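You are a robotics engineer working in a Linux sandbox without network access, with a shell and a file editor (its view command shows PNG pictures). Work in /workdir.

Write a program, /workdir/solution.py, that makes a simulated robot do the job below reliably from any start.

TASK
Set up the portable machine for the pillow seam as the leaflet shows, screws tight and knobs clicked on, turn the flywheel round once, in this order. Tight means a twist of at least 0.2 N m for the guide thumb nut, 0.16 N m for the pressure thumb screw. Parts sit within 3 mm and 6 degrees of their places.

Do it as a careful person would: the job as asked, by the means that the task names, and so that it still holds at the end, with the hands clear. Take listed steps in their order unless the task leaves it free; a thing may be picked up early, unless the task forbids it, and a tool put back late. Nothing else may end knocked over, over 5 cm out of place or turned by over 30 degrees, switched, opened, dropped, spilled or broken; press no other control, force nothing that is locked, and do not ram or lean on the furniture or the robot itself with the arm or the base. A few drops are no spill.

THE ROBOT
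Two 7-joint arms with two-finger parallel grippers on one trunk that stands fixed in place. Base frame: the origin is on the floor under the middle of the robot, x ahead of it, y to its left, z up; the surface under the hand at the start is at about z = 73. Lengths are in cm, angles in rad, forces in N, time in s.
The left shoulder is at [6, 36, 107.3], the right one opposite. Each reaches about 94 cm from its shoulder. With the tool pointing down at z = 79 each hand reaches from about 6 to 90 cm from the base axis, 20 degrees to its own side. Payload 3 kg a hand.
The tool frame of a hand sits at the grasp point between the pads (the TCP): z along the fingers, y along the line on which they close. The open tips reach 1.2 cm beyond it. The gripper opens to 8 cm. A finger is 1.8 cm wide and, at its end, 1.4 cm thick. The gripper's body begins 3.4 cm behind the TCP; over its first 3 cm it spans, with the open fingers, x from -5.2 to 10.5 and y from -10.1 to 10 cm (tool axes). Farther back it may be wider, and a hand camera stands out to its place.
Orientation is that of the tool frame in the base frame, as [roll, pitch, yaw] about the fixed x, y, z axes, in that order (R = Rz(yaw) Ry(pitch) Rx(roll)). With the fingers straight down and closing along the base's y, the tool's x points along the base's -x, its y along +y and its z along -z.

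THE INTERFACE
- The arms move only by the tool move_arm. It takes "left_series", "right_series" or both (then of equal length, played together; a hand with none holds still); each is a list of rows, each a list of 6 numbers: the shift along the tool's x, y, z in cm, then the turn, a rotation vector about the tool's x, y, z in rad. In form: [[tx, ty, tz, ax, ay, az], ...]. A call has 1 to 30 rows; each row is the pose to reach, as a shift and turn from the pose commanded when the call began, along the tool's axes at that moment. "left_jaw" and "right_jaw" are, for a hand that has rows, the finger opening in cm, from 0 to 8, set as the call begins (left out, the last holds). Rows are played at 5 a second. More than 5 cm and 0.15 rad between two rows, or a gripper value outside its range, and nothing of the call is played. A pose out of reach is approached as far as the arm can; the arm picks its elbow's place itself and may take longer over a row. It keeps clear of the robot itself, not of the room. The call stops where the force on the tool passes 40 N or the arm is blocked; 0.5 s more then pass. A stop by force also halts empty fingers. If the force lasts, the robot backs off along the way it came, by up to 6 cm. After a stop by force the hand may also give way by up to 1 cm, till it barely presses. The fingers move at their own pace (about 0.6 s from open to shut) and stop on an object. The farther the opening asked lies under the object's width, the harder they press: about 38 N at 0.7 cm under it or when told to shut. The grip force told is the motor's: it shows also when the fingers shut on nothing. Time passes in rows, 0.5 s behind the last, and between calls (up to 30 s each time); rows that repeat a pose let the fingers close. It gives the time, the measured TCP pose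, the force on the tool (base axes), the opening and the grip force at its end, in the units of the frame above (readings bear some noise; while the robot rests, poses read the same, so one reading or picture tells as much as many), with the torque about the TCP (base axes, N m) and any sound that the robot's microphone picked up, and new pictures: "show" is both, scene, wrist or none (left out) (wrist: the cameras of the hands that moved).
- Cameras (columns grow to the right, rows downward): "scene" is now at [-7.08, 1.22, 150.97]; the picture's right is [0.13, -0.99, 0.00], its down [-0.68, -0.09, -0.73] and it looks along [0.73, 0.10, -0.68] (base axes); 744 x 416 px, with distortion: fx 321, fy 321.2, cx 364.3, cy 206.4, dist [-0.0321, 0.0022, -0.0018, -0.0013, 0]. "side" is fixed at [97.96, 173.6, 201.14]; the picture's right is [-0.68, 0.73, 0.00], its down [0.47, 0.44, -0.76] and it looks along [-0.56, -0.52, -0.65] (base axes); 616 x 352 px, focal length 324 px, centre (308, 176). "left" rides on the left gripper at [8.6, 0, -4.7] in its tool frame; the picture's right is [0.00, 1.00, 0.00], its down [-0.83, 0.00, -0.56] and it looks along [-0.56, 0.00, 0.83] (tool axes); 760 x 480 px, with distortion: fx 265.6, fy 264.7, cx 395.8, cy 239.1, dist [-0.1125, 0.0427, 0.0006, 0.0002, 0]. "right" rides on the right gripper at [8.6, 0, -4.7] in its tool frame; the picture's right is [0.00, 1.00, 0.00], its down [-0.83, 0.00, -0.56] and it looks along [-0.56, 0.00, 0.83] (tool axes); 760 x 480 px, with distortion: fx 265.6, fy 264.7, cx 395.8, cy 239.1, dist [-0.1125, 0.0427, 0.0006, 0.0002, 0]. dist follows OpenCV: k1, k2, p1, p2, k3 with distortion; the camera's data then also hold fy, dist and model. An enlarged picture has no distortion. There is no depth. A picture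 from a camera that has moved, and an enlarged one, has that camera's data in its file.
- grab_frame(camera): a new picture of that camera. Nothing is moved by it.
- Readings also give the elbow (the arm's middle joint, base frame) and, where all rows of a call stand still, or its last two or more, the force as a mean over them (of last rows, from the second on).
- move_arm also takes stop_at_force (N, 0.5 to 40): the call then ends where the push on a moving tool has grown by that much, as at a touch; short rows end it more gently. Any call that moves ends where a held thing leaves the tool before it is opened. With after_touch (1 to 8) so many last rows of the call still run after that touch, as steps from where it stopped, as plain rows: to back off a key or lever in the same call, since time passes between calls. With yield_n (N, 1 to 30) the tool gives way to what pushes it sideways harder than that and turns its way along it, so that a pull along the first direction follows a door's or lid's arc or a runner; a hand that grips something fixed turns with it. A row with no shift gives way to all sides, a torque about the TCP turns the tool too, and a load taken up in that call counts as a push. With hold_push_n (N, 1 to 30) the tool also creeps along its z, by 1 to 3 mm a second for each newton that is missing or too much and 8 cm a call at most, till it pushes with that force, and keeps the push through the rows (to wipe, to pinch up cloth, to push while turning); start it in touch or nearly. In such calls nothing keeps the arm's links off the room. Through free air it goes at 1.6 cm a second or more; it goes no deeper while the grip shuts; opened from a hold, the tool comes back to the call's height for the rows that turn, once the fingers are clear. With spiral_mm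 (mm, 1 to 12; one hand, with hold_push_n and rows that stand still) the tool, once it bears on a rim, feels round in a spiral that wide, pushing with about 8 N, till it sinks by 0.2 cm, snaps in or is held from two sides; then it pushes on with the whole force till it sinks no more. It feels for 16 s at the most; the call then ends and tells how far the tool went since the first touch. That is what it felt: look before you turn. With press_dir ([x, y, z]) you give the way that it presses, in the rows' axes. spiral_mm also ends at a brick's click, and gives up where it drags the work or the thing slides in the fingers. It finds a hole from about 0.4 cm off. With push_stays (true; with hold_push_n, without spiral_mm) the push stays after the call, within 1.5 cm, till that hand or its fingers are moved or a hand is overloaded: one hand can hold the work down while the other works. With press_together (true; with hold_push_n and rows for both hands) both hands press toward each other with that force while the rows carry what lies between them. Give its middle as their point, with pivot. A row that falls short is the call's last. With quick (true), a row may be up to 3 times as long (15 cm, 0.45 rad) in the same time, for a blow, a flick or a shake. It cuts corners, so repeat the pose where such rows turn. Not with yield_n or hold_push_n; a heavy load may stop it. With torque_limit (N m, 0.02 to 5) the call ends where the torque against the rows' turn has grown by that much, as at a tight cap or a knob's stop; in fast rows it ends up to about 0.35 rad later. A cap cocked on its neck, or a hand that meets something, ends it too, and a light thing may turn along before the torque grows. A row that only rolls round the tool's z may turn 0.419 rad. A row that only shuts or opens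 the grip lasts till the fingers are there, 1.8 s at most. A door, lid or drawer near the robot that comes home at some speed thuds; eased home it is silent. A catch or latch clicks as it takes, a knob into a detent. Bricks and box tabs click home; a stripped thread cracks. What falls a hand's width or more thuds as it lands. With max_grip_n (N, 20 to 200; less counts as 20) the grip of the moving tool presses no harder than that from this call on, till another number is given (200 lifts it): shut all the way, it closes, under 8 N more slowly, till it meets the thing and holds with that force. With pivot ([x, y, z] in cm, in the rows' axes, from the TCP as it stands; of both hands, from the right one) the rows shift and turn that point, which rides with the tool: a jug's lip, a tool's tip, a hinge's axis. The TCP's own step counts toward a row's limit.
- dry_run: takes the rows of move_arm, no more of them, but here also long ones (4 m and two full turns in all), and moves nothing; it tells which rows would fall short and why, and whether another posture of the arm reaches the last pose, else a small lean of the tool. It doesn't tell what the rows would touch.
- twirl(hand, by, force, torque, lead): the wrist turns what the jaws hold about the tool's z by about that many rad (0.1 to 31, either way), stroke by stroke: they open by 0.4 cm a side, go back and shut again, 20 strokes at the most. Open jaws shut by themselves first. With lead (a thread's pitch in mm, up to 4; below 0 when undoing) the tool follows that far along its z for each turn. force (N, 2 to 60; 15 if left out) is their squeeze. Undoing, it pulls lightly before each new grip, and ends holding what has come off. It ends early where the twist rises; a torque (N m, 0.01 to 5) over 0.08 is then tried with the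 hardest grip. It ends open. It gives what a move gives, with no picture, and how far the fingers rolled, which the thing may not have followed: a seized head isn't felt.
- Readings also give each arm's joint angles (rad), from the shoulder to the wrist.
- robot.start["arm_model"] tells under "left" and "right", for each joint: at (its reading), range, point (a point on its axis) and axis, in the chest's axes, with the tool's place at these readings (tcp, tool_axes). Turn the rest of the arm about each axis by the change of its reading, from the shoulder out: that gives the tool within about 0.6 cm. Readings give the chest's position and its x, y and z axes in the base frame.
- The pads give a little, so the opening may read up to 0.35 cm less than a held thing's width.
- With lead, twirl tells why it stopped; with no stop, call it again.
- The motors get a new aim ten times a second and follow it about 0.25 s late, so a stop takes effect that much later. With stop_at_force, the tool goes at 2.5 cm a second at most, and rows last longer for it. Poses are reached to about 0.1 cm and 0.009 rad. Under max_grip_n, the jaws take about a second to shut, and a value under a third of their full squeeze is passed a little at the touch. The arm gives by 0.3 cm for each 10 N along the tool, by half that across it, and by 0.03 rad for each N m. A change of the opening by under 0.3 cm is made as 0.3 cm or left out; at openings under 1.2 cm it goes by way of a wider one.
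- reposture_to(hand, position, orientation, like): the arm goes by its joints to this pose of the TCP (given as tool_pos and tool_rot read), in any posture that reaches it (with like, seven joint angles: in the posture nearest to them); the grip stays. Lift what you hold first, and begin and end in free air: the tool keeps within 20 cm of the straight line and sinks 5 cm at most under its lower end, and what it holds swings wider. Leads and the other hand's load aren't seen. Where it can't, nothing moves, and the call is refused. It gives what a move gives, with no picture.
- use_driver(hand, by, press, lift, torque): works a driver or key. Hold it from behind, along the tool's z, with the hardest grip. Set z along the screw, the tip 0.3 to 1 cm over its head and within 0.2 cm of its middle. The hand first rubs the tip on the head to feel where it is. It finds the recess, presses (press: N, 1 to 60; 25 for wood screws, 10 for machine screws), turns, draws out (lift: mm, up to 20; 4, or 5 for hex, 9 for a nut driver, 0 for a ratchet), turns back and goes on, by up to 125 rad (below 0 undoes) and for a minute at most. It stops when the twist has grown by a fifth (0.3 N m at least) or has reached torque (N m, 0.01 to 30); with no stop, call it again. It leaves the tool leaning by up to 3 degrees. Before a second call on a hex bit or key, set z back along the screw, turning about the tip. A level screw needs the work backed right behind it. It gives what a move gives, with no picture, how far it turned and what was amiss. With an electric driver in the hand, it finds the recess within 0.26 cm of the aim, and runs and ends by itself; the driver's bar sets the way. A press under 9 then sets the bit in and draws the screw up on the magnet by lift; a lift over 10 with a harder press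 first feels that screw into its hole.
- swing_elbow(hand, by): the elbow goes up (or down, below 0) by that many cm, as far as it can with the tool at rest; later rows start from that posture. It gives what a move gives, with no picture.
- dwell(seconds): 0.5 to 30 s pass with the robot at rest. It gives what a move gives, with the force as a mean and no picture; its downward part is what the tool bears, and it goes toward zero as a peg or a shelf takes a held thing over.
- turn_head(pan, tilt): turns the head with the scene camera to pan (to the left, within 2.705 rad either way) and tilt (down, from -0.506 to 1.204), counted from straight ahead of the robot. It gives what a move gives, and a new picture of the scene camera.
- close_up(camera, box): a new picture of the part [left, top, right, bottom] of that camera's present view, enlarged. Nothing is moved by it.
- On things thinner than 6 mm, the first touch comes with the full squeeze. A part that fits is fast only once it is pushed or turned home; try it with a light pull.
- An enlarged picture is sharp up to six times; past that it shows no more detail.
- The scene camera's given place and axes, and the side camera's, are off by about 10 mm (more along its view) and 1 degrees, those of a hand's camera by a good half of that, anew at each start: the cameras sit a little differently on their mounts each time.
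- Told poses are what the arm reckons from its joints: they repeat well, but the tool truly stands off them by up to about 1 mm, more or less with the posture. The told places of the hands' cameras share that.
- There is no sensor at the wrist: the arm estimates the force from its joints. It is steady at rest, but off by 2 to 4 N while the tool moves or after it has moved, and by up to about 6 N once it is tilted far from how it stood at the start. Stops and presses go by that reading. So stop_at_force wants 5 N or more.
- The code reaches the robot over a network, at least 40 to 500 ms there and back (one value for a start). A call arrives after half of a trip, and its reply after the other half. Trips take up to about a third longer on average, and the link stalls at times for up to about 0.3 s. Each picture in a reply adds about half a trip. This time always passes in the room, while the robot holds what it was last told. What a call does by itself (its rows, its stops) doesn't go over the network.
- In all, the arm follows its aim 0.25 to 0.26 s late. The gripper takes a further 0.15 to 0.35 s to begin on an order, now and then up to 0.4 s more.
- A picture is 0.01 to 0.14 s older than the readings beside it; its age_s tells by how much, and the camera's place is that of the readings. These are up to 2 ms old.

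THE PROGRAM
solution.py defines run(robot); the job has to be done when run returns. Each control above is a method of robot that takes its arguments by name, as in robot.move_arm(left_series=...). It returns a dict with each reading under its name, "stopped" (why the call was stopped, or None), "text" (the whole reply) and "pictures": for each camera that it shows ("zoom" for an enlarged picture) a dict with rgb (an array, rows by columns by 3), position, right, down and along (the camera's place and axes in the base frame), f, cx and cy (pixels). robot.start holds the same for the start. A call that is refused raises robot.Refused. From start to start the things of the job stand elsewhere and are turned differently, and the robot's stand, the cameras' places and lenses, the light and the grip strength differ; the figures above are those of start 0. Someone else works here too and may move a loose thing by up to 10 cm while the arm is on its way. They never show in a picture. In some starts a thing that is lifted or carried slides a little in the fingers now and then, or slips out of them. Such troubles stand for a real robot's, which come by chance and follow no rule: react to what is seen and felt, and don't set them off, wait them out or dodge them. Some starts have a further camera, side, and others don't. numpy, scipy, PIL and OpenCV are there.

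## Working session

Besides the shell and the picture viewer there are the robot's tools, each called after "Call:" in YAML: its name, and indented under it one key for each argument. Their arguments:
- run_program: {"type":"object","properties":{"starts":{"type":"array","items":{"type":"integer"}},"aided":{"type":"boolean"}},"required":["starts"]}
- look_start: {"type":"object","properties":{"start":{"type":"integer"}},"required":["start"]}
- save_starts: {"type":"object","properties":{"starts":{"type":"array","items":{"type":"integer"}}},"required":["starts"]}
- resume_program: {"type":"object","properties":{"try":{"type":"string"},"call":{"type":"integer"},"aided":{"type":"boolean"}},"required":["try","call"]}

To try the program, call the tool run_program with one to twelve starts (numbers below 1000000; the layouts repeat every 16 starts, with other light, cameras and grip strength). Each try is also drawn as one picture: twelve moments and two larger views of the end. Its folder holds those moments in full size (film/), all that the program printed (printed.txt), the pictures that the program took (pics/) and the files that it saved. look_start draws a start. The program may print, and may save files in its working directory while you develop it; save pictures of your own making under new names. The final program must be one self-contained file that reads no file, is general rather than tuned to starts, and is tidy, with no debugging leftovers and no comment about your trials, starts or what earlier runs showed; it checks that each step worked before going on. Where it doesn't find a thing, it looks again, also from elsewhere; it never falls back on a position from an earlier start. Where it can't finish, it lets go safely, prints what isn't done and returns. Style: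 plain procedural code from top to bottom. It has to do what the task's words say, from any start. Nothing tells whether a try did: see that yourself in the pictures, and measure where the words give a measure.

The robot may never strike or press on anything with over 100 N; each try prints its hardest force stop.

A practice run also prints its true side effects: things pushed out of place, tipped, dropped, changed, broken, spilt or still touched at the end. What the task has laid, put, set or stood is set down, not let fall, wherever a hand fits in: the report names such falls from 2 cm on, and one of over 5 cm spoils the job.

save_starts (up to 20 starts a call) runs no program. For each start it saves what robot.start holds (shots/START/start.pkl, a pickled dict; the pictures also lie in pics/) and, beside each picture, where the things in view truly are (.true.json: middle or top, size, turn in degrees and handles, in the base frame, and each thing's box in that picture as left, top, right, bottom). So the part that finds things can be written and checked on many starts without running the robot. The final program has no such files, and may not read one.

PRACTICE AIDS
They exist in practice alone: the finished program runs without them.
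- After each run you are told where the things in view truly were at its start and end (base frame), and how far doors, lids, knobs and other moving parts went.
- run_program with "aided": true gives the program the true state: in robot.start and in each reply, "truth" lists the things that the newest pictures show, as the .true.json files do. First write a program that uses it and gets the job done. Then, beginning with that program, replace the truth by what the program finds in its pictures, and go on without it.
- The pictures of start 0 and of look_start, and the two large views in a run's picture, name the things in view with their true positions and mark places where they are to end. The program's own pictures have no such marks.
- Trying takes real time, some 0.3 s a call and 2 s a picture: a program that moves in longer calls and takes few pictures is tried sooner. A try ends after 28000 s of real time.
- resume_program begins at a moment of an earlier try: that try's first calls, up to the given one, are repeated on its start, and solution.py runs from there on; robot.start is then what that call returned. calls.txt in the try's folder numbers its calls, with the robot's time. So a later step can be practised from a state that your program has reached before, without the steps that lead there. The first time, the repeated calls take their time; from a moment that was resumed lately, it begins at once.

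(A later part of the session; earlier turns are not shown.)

```bash
cd /workdir && wc -l src/*.py dev/*.py && cat src/10_head.py src/20_shapes.py src/22_models.py src/24_steps.py
```

```text
    83 src/10_head.py
   115 src/20_shapes.py
    83 src/22_models.py
    37 src/24_steps.py
    77 src/30_camera.py
    68 src/32_fit.py
   196 src/34_find.py
   124 src/40_arm.py
   167 src/42_plan.py
   113 src/50_move.py
    46 src/52_survey.py
   217 src/60_work.py
    24 src/90_run.py
   113 dev/base0.py
    10 dev/build.py
    46 dev/debug.py
     4 dev/filt.py
   116 dev/lib.py
    14 dev/mont.py
    17 dev/mot0.py
    14 dev/ortho.py
    11 dev/sub.py
    27 dev/t1.py
    11 dev/t2.py
    18 dev/t3.py
     7 dev/t9.py
    11 dev/t_cal.py
    32 dev/t_col.py
    35 dev/t_dims.py
    16 dev/t_fit.py
    10 dev/t_large.py
     7 dev/t_leaf.py
    12 dev/t_mach.py
    12 dev/t_parts.py
    14 dev/t_plan.py
    54 dev/tools.py
  1961 total
"""Sets up the portable sewing machine for the pillow seam, as the leaflet shows.

Lengths are in cm and angles in degrees unless a name says otherwise. A pose is a 4 x 4 matrix.
"""
from functools import cache
from itertools import combinations, compress, product
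from types import SimpleNamespace

import cv2
import numpy as np
from scipy.optimize import least_squares
from scipy.spatial import cKDTree
from scipy.spatial.transform import Rotation

HANDS = ("left", "right")
UP = np.array([0.0, 0.0, 1.0])

# What the program knows at present; run() fills it in.
now = SimpleNamespace()


class Setback(Exception):
    """A step did not go as planned."""


# ---------------------------------------------------------------- poses

def frame(position=(0, 0, 0), yaw=0, pitch=0, roll=0):
    pose = np.eye(4)
    pose[:3, :3] = Rotation.from_euler("xyz", [roll, pitch, yaw], degrees=True).as_matrix()
    pose[:3, 3] = position
    return pose


def pointing_down(position, yaw=0, tilt=0):
    """A tool pose. The camera looks toward yaw, and tilt swings the fingertips that way."""
    return frame(position, yaw, 180 - tilt)


def from_twist(twist):
    pose = np.eye(4)
    pose[:3, :3] = Rotation.from_rotvec(twist[3:]).as_matrix()
    pose[:3, 3] = twist[:3]
    return pose


def to_twist(pose):
    return np.r_[pose[:3, 3], Rotation.from_matrix(pose[:3, :3]).as_rotvec()]


def inverse(pose):
    return np.linalg.inv(pose)


def carry(pose, points):
    return (pose[:3, :3] @ np.reshape(points, (-1, 3)).T + pose[:3, 3:]).T.reshape(np.shape(points))


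def shifted(pose, offset):
    pose = pose.copy()
    pose[..., :3, 3] += offset
    return pose


def yaw_of(pose):
    return np.degrees(np.arctan2(pose[1, 0], pose[0, 0]))


def length(vectors):
    return np.sqrt(np.einsum("...i,...i", vectors, vectors))


def unit(vectors):
    return vectors / (length(vectors)[..., None] + 1e-12)


def between(first, last, step, turn_rad):
    """Evenly spaced poses after first, up to last."""
    twist = to_twist(inverse(first) @ last)
    count = int(np.ceil(max(length(twist[:3]) / step, length(twist[3:]) / turn_rad, 1)))
    return [first @ from_twist(twist * (i + 1) / count) for i in range(count)]


# ---------------------------------------------------------------- shapes

def block(x, y, z, colour=None, bevel=0.0):
    """A box over the given spans, its edges rounded by bevel. Without a colour it is a hollow."""
    low, high = np.transpose([x, y, z])
    return SimpleNamespace(pose=frame((low + high) / 2), half=(high - low) / 2, round=False,
                           colour=colour, bevel=bevel)


def drum(radius, z, colour=None, at=(0, 0), bevel=0.0):
    """An upright cylinder, its top chamfered by bevel. Without a colour it is a hollow."""
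    return SimpleNamespace(pose=frame((*at, (z[0] + z[1]) / 2)), half=np.array([radius, radius, (z[1] - z[0]) / 2]),
                           round=True, colour=colour, bevel=bevel)


def placed(shapes, pose):
    return [SimpleNamespace(**{**vars(shape), "pose": pose @ shape.pose}) for shape in shapes]


def spread(span, spacing, least=1, most=999):
    """Evenly spaced fractions between -1 and 1 for a line of this span."""
    count = int(np.clip(np.ceil(span / spacing), least, most))
    return (np.arange(count) + 0.5) * 2 / count - 1


def edges_of(shapes, spacing=0.15):
    """Rows of point, direction and radius. With a radius, the edge is the outline of a rod round that point."""
    rows = []
    for shape in shapes:
        half, bevel, local = shape.half, shape.bevel, []
        if shape.round:
            for radius, z in dict.fromkeys([(half[0], -half[2]), (half[0] - bevel, half[2])]):
                local += [(radius * np.cos(a), radius * np.sin(a), z, -np.sin(a), np.cos(a), 0, 0)
                          for a in np.pi * spread(6 * radius, spacing, 16, 60)]
            if shape.colour and half[2] > 0.15:
                local += [(0, 0, t * (half[2] - bevel / 2) - bevel / 2, 0, 0, 1, side * half[0])
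                          for t in spread(2 * half[2], spacing, 8, 30) for side in (-1, 1)]
        else:
            for axis, a, b in product(range(3 if shape.colour else 2), (-1, 1), (-1, 1)):
                local += [(*np.roll([t, a, b], axis) * (half - bevel), *np.eye(3)[axis], radius)
                          for t in spread(2 * half[axis], spacing, 1, 40) for radius in dict.fromkeys([bevel, -bevel])]
        local = np.array(local, float)
        rows.append(np.c_[carry(shape.pose, local[:, :3]), local[:, 3:6] @ shape.pose[:3, :3].T, local[:, 6]])
    return np.vstack(rows)


def skin_of(shape, spacing):
    """Points all over a shape's surface."""
    axes = [np.linspace(-1, 1, int(np.ceil(2 * half / spacing)) + 1) for half in shape.half]
    points = np.stack(np.meshgrid(*axes), -1).reshape(-1, 3)
    points = points[abs(points).max(1) > 0.999]
    if shape.round:
        points[:, :2] = unit(points[:, :2]) * abs(points[:, :2]).max(1, keepdims=True)
    return carry(shape.pose, points * shape.half)


def distance_to(shape, points):
    """Distance of points from a shape; below zero inside it."""
    local = carry(inverse(shape.pose), points)
    beyond = abs(local) - shape.half
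    if shape.round:
        beyond = np.stack([length(local[..., :2]) - shape.half[0], beyond[..., 2]], -1)
    return length(np.maximum(beyond, 0)) + np.minimum(beyond.max(-1), 0)


def ray_span(shape, points, eye, grown):
    """How far from each point its ray to the eye enters and leaves the shape."""
    back = inverse(shape.pose)
    start, half = carry(back, points), np.maximum(shape.half + grown, 1e-3)
    way = unit(carry(back, eye) - start) + 1e-9
    centre, width = -start / way, half / abs(way)
    enter, leave = (centre - width).max(1), (centre + width).min(1)
    if shape.round:
        a, b = np.sum(way[:, :2] ** 2, 1), np.sum(way[:, :2] * start[:, :2], 1)
        root = np.sqrt(np.maximum(b * b - a * (np.sum(start[:, :2] ** 2, 1) - half[0] ** 2), 0))
        enter, leave = np.maximum(enter, (-b - root) / a), np.minimum(leave, (-b + root) / a)
    return enter, leave


def in_sight(view, points, shapes):
    """Which points show in the view, hidden neither by the shapes nor by the hand."""
    pixels, eye = project(view, points), camera_of(view)[:3, 3]
    seen = np.all((pixels > 4) & (pixels < np.array(view.image.shape[1::-1]) - 5), 1)
    if not seen.any():
        return seen
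    points, start, clear = points[seen], np.zeros(seen.sum()), np.ones(seen.sum(), bool)
    shapes = shapes + placed(hand_shapes(view.opening)[:7], view.tool)
    aside = length(np.cross([shape.pose[:3, 3] - eye for shape in shapes], unit(points.mean(0) - eye)))
    near = aside - length([shape.half for shape in shapes]) < length(points - points.mean(0)).max()
    for shape in sorted(compress(shapes, near), key=lambda shape: bool(shape.colour)):
        if shape.colour:
            enter, leave = ray_span(shape, points, eye, -0.02 - 0.3 * shape.bevel * (not shape.round))
            clear &= leave <= np.maximum(enter, start)
        else:
            enter, leave = ray_span(shape, points, eye, 0.02)
            start = np.where((enter < start + 0.01) & (leave > np.maximum(enter, start)), leave, start)
    seen[seen] = clear
    return seen


@cache
def hand_shapes(opening):
    """The gripper in the tool frame: six pieces of the fingers, the body, and what stands out from it."""
    gap = opening / 2
    finger = [block((-0.9, 0.9), (gap, gap + 1.45), (-0.6, 1.2), "black"),
              block((-1.0, 1.0), (gap + 0.1, gap + 2.1), (-1.6, -0.6), "white"),
              block((-1.05, 1.05), (gap + 0.6, gap + 2.7), (-3.4, -1.6), "white")]
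    return finger + placed(finger, frame(yaw=180)) + [
        block((-2.1, 2.1), (-10.4, 10.4), (-11, -3.4), "white"),
        block((-5.25, 3.2), (-2.2, 2.2), (-11, -4.6), "black"),
        block((3.2, 10.6), (-1.6, 1.6), (-9.5, -5.0), "black"),
        block((-2.5, 2.5), (-9, 9), (-14.5, -11), "white"),
        drum(4.5, (-17, -11), "white")]


def knob_shapes(colour):
    return [drum(1.58, (0, 1.6), colour, bevel=0.22), drum(1.09, (1.6, 1.6)), drum(0.93, (1.6, 1.6))]


def tray_shapes(x, y):
    rims = [block((-x, x), (y - 0.5, y), (0, 1.3), "beige"), block((x - 0.5, x), (-y, y), (0, 1.3), "beige")]
    return [block((0.5 - x, x - 0.5), (0.5 - y, y - 0.5), (0, TRAY_FLOOR), "beige"), *rims, *placed(rims, frame(yaw=180))]


# The machine's frame has x toward the flywheel and y away from its front; every origin is the middle of the foot.
WELL, STUD, WHEEL = (-9.35, -3.26), (-3.27, -4.84), (19.0, 1.9, 17.0)
PRESSURE, TENSION, WIDTH, STUB, WINDER = [(x, 1.9) for x in (-9.8, -4.05, 1.81, 8.2, 14.54)]
TRAYS, TRAY_FLOOR, LEAFLET_LEAN, PIN_LEAN = ("wide tray", "narrow tray"), 0.7, 30, 99
SHAPES = {
    "machine": [
        drum(1.74, (4.0, 4.55), None, WELL),
        block((-11.95, -6.75), (-5.15, -1.37), (4.55, 5.3)),
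        block((-17.8, 17.8), (-6.95, 6.95), (0, 1.47), "teal"),
        block((-13.33, 17.78), (-6.94, 6.94), (1.47, 5.3), "slate"),
        block((-12.3, 17.3), (-1.17, 5.01), (15.27, 20.5), "white", 0.5),
        block((-12.3, -6.67), (-1.17, 5.01), (11.3, 16.0), "white", 0.5),
        block((10.85, 17.3), (-1.17, 5.01), (4.0, 16.0), "white", 0.5),
        *placed([drum(3.2, (-1.6, 1.0), "teal", bevel=0.3)], frame(WHEEL, pitch=90)),
        *placed([drum(2.0, (1.1, 2.05), "teal", bevel=0.2)], frame((14.45, 0, 12.5), roll=90)),
        block((-10.06, -8.65), (0.43, 3.53), (6.9, 7.0), "steel"),
        drum(0.25, (7.0, 11.3), "steel", (-9.38, 2.85)),
        drum(0.25, (5.3, 5.77), "steel", (-7.44, -0.05), 0.1),
        drum(0.25, (5.3, 5.77), "steel", (-11.24, -6.24), 0.1),
        drum(0.25, (5.3, 6.1), "steel", (-5.27, -4.84), 0.1),
        drum(0.29, (5.3, 7.9), "steel", STUD, 0.1),
        drum(0.34, (1.47, 3.15), "steel", (-15.6, -4.0), 0.1),
        drum(0.34, (1.47, 3.15), "steel", (-15.6, 4.0), 0.1),
        drum(0.29, (20.5, 21.63), "steel", PRESSURE, 0.1),
        drum(0.28, (20.5, 21.37), "steel", TENSION, 0.1),
        drum(0.28, (20.5, 21.37), "steel", WIDTH, 0.1),
        drum(0.28, (20.5, 21.37), "steel", STUB, 0.1),
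        drum(0.25, (20.83, 22.45), "steel", WINDER, 0.1),
        drum(0.85, (20.5, 20.83), "steel", WINDER),
        drum(0.43, (20.5, 21.8), "slate", (16.24, 2.9), 0.03)],
    "mat": [block((-21.0, 21.0), (-26.0, 26.0), (0, 0), "mat")],
    "basket": [block((-10.7, 10.7), (-9.8, 9.8), (0, 5.9), "brown")],
    "leaflet": placed([block((0, 0.2), (-24, 24), (0, 38.0), "white")], frame(pitch=LEAFLET_LEAN)),
    "wide tray": tray_shapes(15.3, 9.85),
    "narrow tray": tray_shapes(15.3, 8.25),
    "case": [drum(1.7, (0, 1.35), "black"), drum(1.1, (0.2, 1.1)), drum(1.25, (1.1, 1.35))],
    "bobbin": [drum(1.02, (1.05, 1.15), "white"), drum(0.96, (0.08, 1.05), "orange"), drum(1.02, (0, 0.08), "white"),
               drum(0.31, (0, 1.15))],
    "plate": [block((-2.8, 2.8), (-5.3, 5.3), (0, 0.5), "steel"), block((-1.7, 1.7), (-3.4, 0.0), (0, 0.5)),
              drum(0.32, (0, 0.5), None, (1.9, 1.5)), drum(0.32, (0, 0.5), None, (-1.9, -4.7))],
    "cover": [block((-1.95, 1.95), (-1.95, 1.95), (0.5, 0.68), "sky"), block((-1.6, 1.6), (-1.6, 1.6), (0, 0.5), "sky"),
              block((-1.07, 1.07), (-0.28, 0.28), (0.68, 1.58), "sky")],
    "guide": [block((-1.28, 3.17), (-3.57, -0.85), (0, 1.0), "olive"),
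              block((-1.28, -0.37), (-0.85, 3.57), (0, 1.0), "olive"),
              block((-3.17, -1.28), (1.65, 3.57), (0.55, 1.22), "olive"),
              drum(0.33, (0, 1.0), None, (-0.42, -2.2)), drum(0.37, (0, 1.0), None, (1.58, -2.2))],
    "nut": [drum(1.28, (0.3, 1.4), "steel", bevel=0.04), drum(0.75, (0, 0.3), "steel"), drum(0.33, (0, 1.4))],
    "extension": [block((-2.13, 2.13), (-6.97, 6.97), (0, 3.78), "slate")],
    "width knob": knob_shapes("red"),
    "tension knob": knob_shapes("teal"),
    "screw": [drum(1.28, (0.3, 1.7), "steel", bevel=0.2), drum(0.75, (0, 0.3), "steel")],
    "spare bobbin": [drum(1.02, (1.08, 1.15), "blue"), drum(0.42, (0.07, 1.08), "blue"), drum(1.02, (0, 0.07), "blue"),
                     drum(0.31, (0, 1.15))],
    "pin": [drum(1.18, (0, 1.2), "white", bevel=0.05), drum(0.3, (1.2, 6.9), "white", bevel=0.2), drum(0.42, (0, 0.9))],
    "felt": [drum(1.59, (0, 0.38), "green"), drum(0.37, (0, 0.38))],
    "spool": [drum(1.3, (4.14, 4.38), "cream"), drum(1.22, (0.25, 4.14), "orange"), drum(1.3, (0, 0.25), "cream"),
              drum(0.36, (0, 4.38))],
    "cap": [drum(1.46, (0, 1.3), "yellow", bevel=0.15)],
}

# Log ratios of red and blue to green and log brightness, against the table's wood; then how much each may vary.
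COLOURS = {
    "mat": (-0.47, 0.10, -0.62, 0.14, 0.07, 0.45), "beige": (-0.05, 0.06, -0.12, 0.03, 0.04, 0.45),
    "green": (-0.55, -0.14, -0.55, 0.2, 0.12, 0.55), "cream": (-0.10, 0.13, 0.3, 0.04, 0.05, 0.4),
    "orange": (0.55, -0.38, -0.7, 0.3, 0.25, 0.7), "blue": (-0.45, 0.58, -0.25, 0.25, 0.19, 0.7),
    "teal": (-0.42, 0.28, -0.5, 0.17, 0.09, 0.7), "red": (0.68, 0.16, -0.57, 0.35, 0.14, 0.7),
    "yellow": (0.05, -0.7, -0.15, 0.13, 0.38, 0.6), "black": (-0.12, 0.24, -1.05, 0.08, 0.1, 0.65),
    "slate": (-0.155, 0.29, -0.35, 0.06, 0.07, 0.7), "white": (-0.12, 0.21, 0.25, 0.06, 0.09, 0.65),
    "steel": (-0.12, 0.22, 0.0, 0.07, 0.11, 0.85), "sky": (-0.23, 0.30, 0.22, 0.08, 0.08, 0.45),
    "olive": (-0.103, 0.09, -0.35, 0.03, 0.07, 0.8), "brown": (0.09, -0.14, -0.55, 0.07, 0.1, 0.5),
    "fabric": (0.25, 0.15, -0.3, 0.3, 0.2, 0.7),
}


def step(seat, width, tips, tilts=(0,), at=(0, 0), rise=1.2, away=(0, 0, 0), sinks=0.0, push=0, facing=90, other=None):
    """How a part is held and fitted.

    seat: its foot on the machine. width: across the grip. tips: heights of the fingertips over its foot, the best
    first. tilts: leans of the hand that fit in at the seat. at: the spot between the fingers. rise: the height over
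    the seat at which it clears what it goes on. away: whence it is brought there. sinks: how far it slides home by
    itself once the fingers have met the machine. push: the force that sends it home. facing: the hand's yaw on it.
    other: width, at, facing and tip of a further grip, for moving it about.
    """
    return SimpleNamespace(**locals())


FRONT = (0, -5, 1)
STEPS = {
    "case": step((*WELL, 3.95), 3.4, (0.8,), (34,), rise=1.7, away=FRONT, sinks=0.55),
    "bobbin": step((*WELL, 4.1), 2.04, (0.6,), (34,), rise=1.55, away=FRONT, sinks=0.6),
    "plate": step((-9.34, -1.55, 5.3), 5.6, (-0.1, 0.08), (34, 31), (0, -1.9), 0.78, (-1.2, -6, 0), 0.1),
    "cover": step((*WELL, 5.3), 2.14, (0.75,), (34,), rise=0.85, away=FRONT),
    "guide": step((-4.85, -2.64, 5.3), 4.45, (0.15,), (22, 30), (0.92, -2.2), 2.95, FRONT, 0.35, other=(2.72, (1.0, -2.2), 0, 0.15)),
    "nut": step((*STUD, 6.8), 2.56, (0.3,), (28,), rise=1.45, away=FRONT),
    "extension": step((-15.6, 0, 1.5), 4.26, (3.1,), (20, 28), (0, -2.0), 4.2, (-2, -4, 0), 1.2),
    "width knob": step((*WIDTH, 20.5), 3.16, (0.25,), (0, 15), push=28),
    "tension knob": step((*TENSION, 20.5), 3.16, (0.25,), (0, 15), push=28),
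    "screw": step((*PRESSURE, 21.0), 2.56, (0.35,), rise=1.0),
    "spare bobbin": step((*WINDER, 20.83), 2.04, (0.1,), (0, 15), rise=2.0),
    "pin": step((*STUB, 20.5), 2.36, (0.15,), (50, 65, 80, -80), other=(0.6, (0, 0), 90, 1.9)),
    "felt": step((*STUB, 21.7), 3.18, (-0.4, 0.08), (30, -35), rise=6.1),
    "spool": step((*STUB, 22.08), 2.6, (2.9,), (0, 15), rise=5.7),
    "cap": step((*STUB, 26.46), 2.92, (0.2,), (0, 15), rise=1.3),
}
SEARCH_ORDER = ("extension", "spool", "cap", "width knob", "tension knob", "felt", "spare bobbin", "case", "cover", "plate",
                "guide", "bobbin", "pin", "nut", "screw")    # the plainest to see first
HANDLE = step(None, 6.18, (17.1,), (0, 12, -12), (4.5, 1.9), facing=0)    # the machine is carried by its arm
SLACK = 0.7     # the fingers open at least this much wider than a part
TRAVEL = 34     # the hands cross the table at this height
```

```bash
cd /workdir && cat src/50_move.py src/52_survey.py src/60_work.py src/90_run.py
```

```text
# ---------------------------------------------------------------- moving and looking

def call(control, **arguments):
    reply = getattr(now.robot, control)(**arguments)
    now.calls += 1  # DEBUG
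    if "left_tool_pos" in reply:
        note_readings(reply)
        if reply.get("heard") or [k for k in reply if "reach" in k or "leant" in k]: log("!!", control, reply.get("heard"), [k for k in reply if "reach" in k or "leant" in k])  # DEBUG
    return reply


def note_readings(reply):
    now.readings = reply
    for hand in HANDS:
        roll, pitch, yaw = np.degrees(reply[hand + "_tool_rot"])
        now.tools[hand] = frame(reply[hand + "_tool_pos"], yaw, pitch, roll)


def tool(hand):
    return now.tools[hand]


def opening(hand):
    return now.readings[hand + "_grip_width"]


def move(hand, *poses, step=4.0, turn_rad=0.13, jaw=None, **options):
    """Moves the tool through the poses. Returns whether it got there without a stop."""
    start = tool(hand)
    path = [pose for first, last in zip((start,) + poses, poses) for pose in between(first, last, step, turn_rad)]
    path += [poses[-1]] * 2
    if jaw is not None:
        options[hand + "_jaw"] = float(np.clip(jaw, 0, 8))
    while path:
        rows, path = path[:30], path[30:]
        options[hand + "_series"] = [to_twist(inverse(start) @ pose).tolist() for pose in rows]
        if call("move_arm", **options)["stopped"]:
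            log("stopped", now.readings["stopped"], now.readings[hand + "_ft_force"], "short by", rows[-1][:3, 3] - tool(hand)[:3, 3])  # DEBUG
            return False
        start = rows[-1]
    return True


def go(hand, *poses, **options):
    if not move(hand, *poses, **options):
        raise Setback(f"the {hand} hand met something on its way")


def settle(hand, pose):
    """Takes out what is left between the tool's position and that of the pose."""
    for _ in range(3):
        left = pose[:3, 3] - tool(hand)[:3, 3]
        if length(left) > 0.035:
            go(hand, shifted(tool(hand), left))


def set_jaw(hand, width, force=40):
    move(hand, *[tool(hand)] * 3, jaw=width, max_grip_n=force)


def rise(hand):
    if tool(hand)[2, 3] < now.table + TRAVEL - 2:
        go(hand, *way_out(tool(hand))[1:], step=3)


def swing_to(hand, pose, posture=None):
    """Takes the arm over the table, by its joints, to a pose at the travel height."""
    rise(hand)
    posture = postures_for(hand, pose[None])[0] if posture is None else posture
    call("reposture_to", hand=hand, position=pose[:3, 3].tolist(), like=posture.tolist(),
         orientation=Rotation.from_matrix(pose[:3, :3]).as_euler("xyz").tolist())
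    if abs(now.readings[hand + "_joint angles"] - posture).max() > 0.15: log("swing off", now.readings[hand + "_joint angles"], posture, now.readings["stopped"])  # DEBUG
    if length(tool(hand)[:3, 3] - pose[:3, 3]) > 2:
        raise Setback(f"the {hand} hand met something on its way")


def park(hand):
    pose = pointing_down((40, 48 if hand == "left" else -46, now.table + TRAVEL))
    if length(tool(hand)[:3, 3] - pose[:3, 3]) > 2:
        swing_to(hand, pose)


def travel(hand, pose, posture=None):
    park(HANDS[hand == "left"])
    swing_to(hand, pose, posture)


def look(hand, box=None):
    reply = call("close_up", camera=hand, box=box) if box else call("grab_frame", camera=hand)
    view = make_view(reply["pictures"]["zoom" if box else hand], hand, round(opening(hand), 1))
    view.tool = now.tools[hand] = view.told @ inverse(now.first[hand].mount)
    return view


def look_at(hand, points):
    """An enlarged view of the points."""
    first = now.first[hand]
    seen = carry(inverse(tool(hand) @ first.mount @ now.mount_error[hand]), points)
    slopes = np.clip(seen[:, :2] / np.maximum(seen[:, 2:], 1), -1.5, 1.5)
    pixels = cv2.projectPoints(np.c_[slopes, np.ones(len(seen))], np.zeros(3), np.zeros(3), first.lens, first.dist)[0][:, 0]
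    half = first.size / 2 * np.clip(np.max((np.ptp(pixels, axis=0) + 24) / first.size), 0.22, 1)
    centre = np.clip((pixels.min(0) + pixels.max(0)) / 2, half, first.size - half)
    return look(hand, np.r_[centre - half, centre + half].astype(int).tolist())


def look_all_round(hand):
    """A whole view and four enlarged ones that tile it."""
    call("dwell", seconds=0.5)
    width, height = now.first[hand].size
    return [look(hand)] + [look(hand, [int(x * width), int(y * height), int((x + 0.4) * width), int((y + 0.4) * height)])
                           for x, y in product((0.12, 0.52), (0, 0.29))]


def survey():
    """Looks over the whole bench with both hands, calibrates their cameras and finds everything."""
    stations, spots = [], []
    for hand, side in zip(HANDS, (1, -1)):
        own = []
        for x, y, yaw, tilt in ((56, 7, -20, -5), (62, 19, 70, -10), (68, 27, 0, -30), (62, 36, -80, 0), (52, 35, 0, 5)):
            travel(hand, pointing_down((x, 5 + side * y, now.table + TRAVEL - 1), side * yaw, tilt))
            own.append(look_all_round(hand))
        spots.append(calibrate(hand, [views[1:] for views in own]))
        balance_colours(hand, [views[0] for views in own])
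        stations += own
    spots, whole, tiles = np.vstack(spots), [views[0] for views in stations], sum([views[1:] for views in stations], [])
    now.table = np.median(spots[abs(spots[:, 2] - now.table) < 2.5, 2])
    now.table = np.median(spots[abs(spots[:, 2] - now.table) < 0.4, 2])
    log("table", now.table, [to_twist(now.mount_error[h]) for h in HANDS])  # DEBUG
    for name in ("machine", "mat", *TRAYS, "basket"):
        pose, sure = find_large(name, whole)
        if sure > 0.4:
            now.poses[name] = pose
        log("found", name, "%.2f" % sure, err(name))  # DEBUG
    now.poses["leaflet"] = find_leaflet(spots)
    for name in SEARCH_ORDER:
        pose, sure = find_part(name, whole, tiles, grid((25, 115), (-70, 95), 0.3), (PIN_LEAN, 0) if name == "pin" else (0,))
        if sure > 0.5:
            now.poses[name] = pose
        log("found", name, "%.2f" % sure, err(name))  # DEBUG


def find_again(name):
    """Looks for a part round where it was last seen."""
    x, y = now.poses.pop(name)[:2, 3]
    hand, stations = HANDS[int(y < 0)], []
    for dx, dy, yaw in ((0, 7, 0), (0, -7, 0), (8, 0, 40), (-8, 0, -40)):
        travel(hand, pointing_down((np.clip(x + dx, 42, 70), y + dy, now.table + TRAVEL), yaw, -15))
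        set_jaw(hand, 8)
        stations.append(look_all_round(hand))
        if len(stations) > 1:
            pose, sure = find_part(name, [views[0] for views in stations], sum([views[1:] for views in stations], []),
                                   grid((x - 18, x + 18), (y - 18, y + 18), 0.3), (PIN_LEAN, 0) if name == "pin" else (0,))
            log("again", name, "%.2f" % sure, err(name, pose))  # DEBUG
            if sure > 0.55:
                now.poses[name] = pose
                return
    raise Setback(f"the {name} is nowhere to be seen")


# ---------------------------------------------------------------- handling

def refit_machine(views, spot, *but):
    """Corrects the machine's pose by what the views show round a spot on it."""
    machine = now.poses["machine"]
    pose, share = fit(SHAPES["machine"], machine, views, (0.5, 0.5, 0.15, 0.05, 0.05, 1.5), machine @ frame(spot),
                      (0.5, 0.25, 0.12, 0.06), known_shapes("machine", *but), 9)
    log("machine %.2f" % share, to_twist(inverse(machine @ frame(spot)) @ pose @ frame(spot)) * DEG, err("machine", pose, spot))  # DEBUG
    keep(views, "machine", pose)  # DEBUG
    if share < 0.3:
        raise Setback("the machine is not where it was")
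    now.poses["machine"] = pose


def around(pose, radius):
    return pose[:3, 3] + radius * np.array(list(product((-1, 1), (-1, 1), (-0.3, 0.5))))


def close_on(name, approach):
    """Comes down on a thing, looking at it on the way, and grips it."""
    hand, grip, views = approach.hand, inverse(approach.part) @ approach.tool, []
    now.poses[name] = approach.part
    travel(hand, approach.top, approach.posture)
    go(hand, shifted(approach.tool, 11 * UP), jaw=approach.opening)
    for height in (4, 0, 0):
        if name == "machine":
            views.append(look(hand))
            refit_machine(views, (*HANDLE.at, 20))
        else:
            views.append(look_at(hand, carry(now.poses[name], skin(name))))
            pose = fit_resting(name, now.poses[name], views)[0]
            sure = fit_part(name, pose, views[-1:], (0.03, 0.03, 0.03, 0.1, 0.1, 0.1), (0.15, 0.08))[1]
            log("seen %.2f" % sure, pose[:3, 3] - now.poses[name][:3, 3], err(name, pose)); keep(views[-1:], name, pose)  # DEBUG
            if sure < 0.4 or length(pose[:3, 3] - approach.part[:3, 3]) > 1:
                raise Setback(f"the {name} is not where it was")
            now.poses[name] = pose
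        if len(views) < 3:
            go(hand, shifted(now.poses[name] @ grip, height * UP), stop_at_force=12)
    settle(hand, now.poses[name] @ grip)
    set_jaw(hand, 0, {"machine": 200, "felt": 20}.get(name, 40))
    held = inverse(tool(hand)) @ now.poses.pop(name)
    held[1, 3] -= (held @ grip)[1, 3]
    now.load = SimpleNamespace(name=name, hand=hand, held=held, width=approach.width, opening=approach.opening)
    log("gripped", opening(hand), approach.width)  # DEBUG
    check_grip()


def check_grip():
    if abs(opening(now.load.hand) + 0.1 - now.load.width) > 0.35:
        raise Setback(f"the {now.load.name} is not in the fingers")


def load_pose():
    return tool(now.load.hand) @ now.load.held


def refit_load(view):
    """Looks how the part now sits in the fingers."""
    check_grip()
    load = now.load
    pose, sure = fit_part(load.name, load_pose(), [view], (0.1, 0.1, 0.1, 0.003, 3, 0.003), (0.4, 0.2, 0.1, 0.05), view.tool)
    log("in hand %.2f" % sure, to_twist(inverse(view.tool) @ pose @ inverse(load.held)) * DEG, err(load.name, pose)); keep([view], load.name, pose)  # DEBUG
    load.held = inverse(view.tool) @ pose


def let_go(wider=None):
    load = now.load
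    now.poses[load.name] = load_pose()
    set_jaw(load.hand, wider or load.opening)
    now.load = None


def lower(pose):
    """Lowers the load gently toward a pose, till it bears on something. Returns how far above the pose it is."""
    hand = now.load.hand
    depth = load_pose()[2, 3] - pose[2, 3] + 0.15
    move(hand, shifted(tool(hand), -depth * UP), step=0.18, stop_at_force=7)
    log("lowered", load_pose()[:3, 3] - pose[:3, 3], now.readings[hand + "_ft_force"], err(now.load.name, load_pose()))  # DEBUG
    return load_pose()[2, 3] - pose[2, 3]


def set_down(approach):
    hand, name = approach.hand, now.load.name
    travel(hand, approach.top, approach.posture)
    go(hand, shifted(approach.tool, 3 * UP), step=3)
    refit_load(look_at(hand, carry(load_pose(), skin(name))))
    go(hand, shifted(approach.part @ inverse(now.load.held), 0.7 * UP), stop_at_force=12)
    lower(approach.part)
    let_go(approach.opening)
    now.poses[name] = approach.part


def move_machine():
    """Turns the machine so that its front faces the robot, unless it stands well as it is."""
    for count, last in enumerate(machine_places()):
        if np.allclose(last, now.poses["machine"]):
            return
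        plan = plan_machine_move(last, 4.5 + count)
        if plan:
            break
    else:
        raise Setback("there is no room to turn the machine")
    take, path = plan
    log("machine to", last[:3, 3], yaw_of(last), path[0, 2, 3] - now.table)  # DEBUG
    close_on("machine", take)
    tools = path @ inverse(now.load.held)
    go(take.hand, shifted(tool(take.hand), (tools[0, 2, 3] - take.tool[2, 3]) * UP), step=0.5)
    check_grip()
    go(take.hand, *shifted(tools, tool(take.hand)[:3, 3] - tools[0, :3, 3]), step=1.5, turn_rad=0.09)
    check_grip()
    move(take.hand, shifted(tool(take.hand), (last[2, 3] - path[0, 2, 3]) * UP), step=0.3)
    let_go(8)
    now.poses["machine"] = frame((*now.poses["machine"][:2, 3], now.table), yaw_of(now.poses["machine"]))
    views = []
    for _ in range(2):
        go(take.hand, shifted(tool(take.hand), 7.5 * UP))
        views.append(look(take.hand))
    now.poses["machine"], share = fit(SHAPES["machine"], now.poses["machine"], views, (1, 1, 0.05, 0.01, 0.01, 3), None, (1.0, 0.5, 0.25))
    log("machine set %.2f" % share, err("machine"))  # DEBUG


def line_up(target, views):
    """Holds the load just over its seat. target is the seat in the machine's frame."""
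    name, hand, way = now.load.name, now.load.hand, STEPS[now.load.name]
    views.append(look_at(hand, np.vstack([carry(load_pose(), skin(name)), around(seat_of(name), 3.2)])))
    refit_load(views[-1])
    refit_machine(views, way.seat)
    return shifted(now.poses["machine"] @ target, way.rise * UP)


def aim_for(pose):
    """The tool's pose that puts the load at this one. A round part's small lean is left as it is."""
    load = now.load
    exact = pose @ inverse(load.held)
    if is_round(load.name) and length(to_twist(inverse(exact) @ load.planned)[3:]) < 0.1:
        return shifted(load.planned, pose[:3, 3] - (load.planned @ load.held)[:3, 3])
    return exact


def seat(approach):
    name, hand, way = now.load.name, approach.hand, STEPS[now.load.name]
    target = inverse(now.poses["machine"]) @ shifted(approach.part, -way.sinks * UP)
    now.load.planned = approach.tool
    away, views = now.poses["machine"][:3, :3] @ way.away, []
    travel(hand, approach.top, approach.posture)
    over = shifted(now.poses["machine"] @ target, way.rise * UP)
    for offset in (away + 8 * UP, away + 1 * UP):
        go(hand, shifted(aim_for(over), offset), step=3)
        over = line_up(target, views)
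    go(hand, *[shifted(aim_for(over), now.poses["machine"][:3, :count] @ way.away[:count]) for count in (2, 1, 0)], stop_at_force=8)
    over = line_up(target, views)
    if not is_round(name):
        go(hand, aim_for(over))
        log("turn left", to_twist(inverse(over) @ load_pose()) * DEG)  # DEBUG
    settle(hand, shifted(tool(hand), over[:3, 3] - load_pose()[:3, 3]))
    gap = lower(shifted(seat_of(name), way.sinks * UP))
    if way.push:
        move(hand, *[tool(hand)] * 8, hold_push_n=way.push)
        log("pushed", load_pose()[:3, 3] - seat_of(name)[:3, 3], now.readings[hand + "_ft_force"])  # DEBUG
    if name == "nut":
        tighten_nut(hand)
    if name == "screw":
        tighten_screw(hand)
    let_go(approach.opening)
    go(hand, shifted(tool(hand), (way.rise + 0.3) * UP))
    views = [look_at(hand, carry(seat_of(name), skin(name)))]
    go(hand, shifted(tool(hand), away), shifted(tool(hand), away + 7 * UP))
    views.append(look_at(hand, carry(seat_of(name), skin(name))))
    pose, sure = fit_part(name, now.poses["machine"] @ target, views, (0.2, 0.2, 0.4, 5, 5, 5), (0.4, 0.2, 0.1, 0.05))
    log("SEATED", name, "%.2f" % sure, to_twist(inverse(now.poses["machine"] @ target) @ pose) * DEG, "true", on_machine(name)); keep(views, name, pose)  # DEBUG
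    now.poses[name] = seat_of(name)


def tighten_nut(hand):
    """Runs the nut down in strokes, as the machine's arm leaves no room for a whole turn."""
    def at(yaw):
        return now.poses["machine"] @ frame((*STUD, 6.3)) @ make_grip(0, (0, 0), 90 + yaw, 31, 0.35 if stroke else 0.8)[0]
    for stroke in range(60):
        if stroke:
            go(hand, *[tool(hand)] * 3, at(38), jaw=3.3)
            if stroke % 6 == 1:
                refit_machine([look_at(hand, around(seat_of("nut"), 4))], STEPS["nut"].seat)
            settle(hand, at(38))
            set_jaw(hand, 0, 25)
        start = tool(hand)
        axis = frame(start[:3, 3])
        done = not move(hand, axis @ frame(yaw=-60 if stroke else -20) @ inverse(axis) @ start, turn_rad=0.1, torque_limit=0.3)
        log("stroke", stroke, now.readings[hand + "_ft_force"], now.readings[hand + "_ft_torque"], opening(hand), on_machine("nut"), TRUTH["machine"]["centre"])  # DEBUG
        if done:
            break


def tighten_screw(hand):
    for _ in range(3):
        reply = call("twirl", hand=hand, by=31, lead=1, torque=0.25, force=20)
        log(reply["text"][:900], on_machine("screw"))  # DEBUG
        if reply["stopped"]:
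            return


def mount(name):
    for _ in range(5):
        try:
            take, put, seated = plan_transfer(name)
            log("plan", name, descr(take), descr(put), seated)  # DEBUG
            close_on(name, take)
            go(take.hand, shifted(tool(take.hand), 3 * UP), step=1)
            refit_load(look_at(take.hand, carry(load_pose(), skin(name))))
            if seated:
                return seat(put)
            set_down(put)
        except Setback as why:
            log("SETBACK", why)  # DEBUG
            if now.load or "no hand" in str(why): raise
            find_again(name)


# ---------------------------------------------------------------- the job

def begin(robot):
    vars(now).update(robot=robot, tools={}, table=73.0, poses={}, load=None, first={},
                     mount_error={hand: np.eye(4) for hand in HANDS}, wood={hand: np.zeros(3) for hand in HANDS})
    note_readings(robot.start)
    now.arms = {hand: read_arm(robot.start, hand) for hand in HANDS}
    for hand in HANDS:
        picture = robot.start["pictures"][hand]
        view = make_view(picture, hand, 8)
        now.first[hand] = SimpleNamespace(mount=inverse(tool(hand)) @ view.told, lens=view.lens,
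                                          dist=np.array(picture.get("dist", [0.0] * 5)), size=np.array(view.image.shape[1::-1]))


def run(robot):
    if not restore(robot): begin(robot)  # DEBUG
    for name in ("survey", "machine", *STEPS):
        if checkpoint(name): continue  # DEBUG
        if name == "survey":
            survey()
        elif name == "machine":
            move_machine()
        else:
            mount(name)
```

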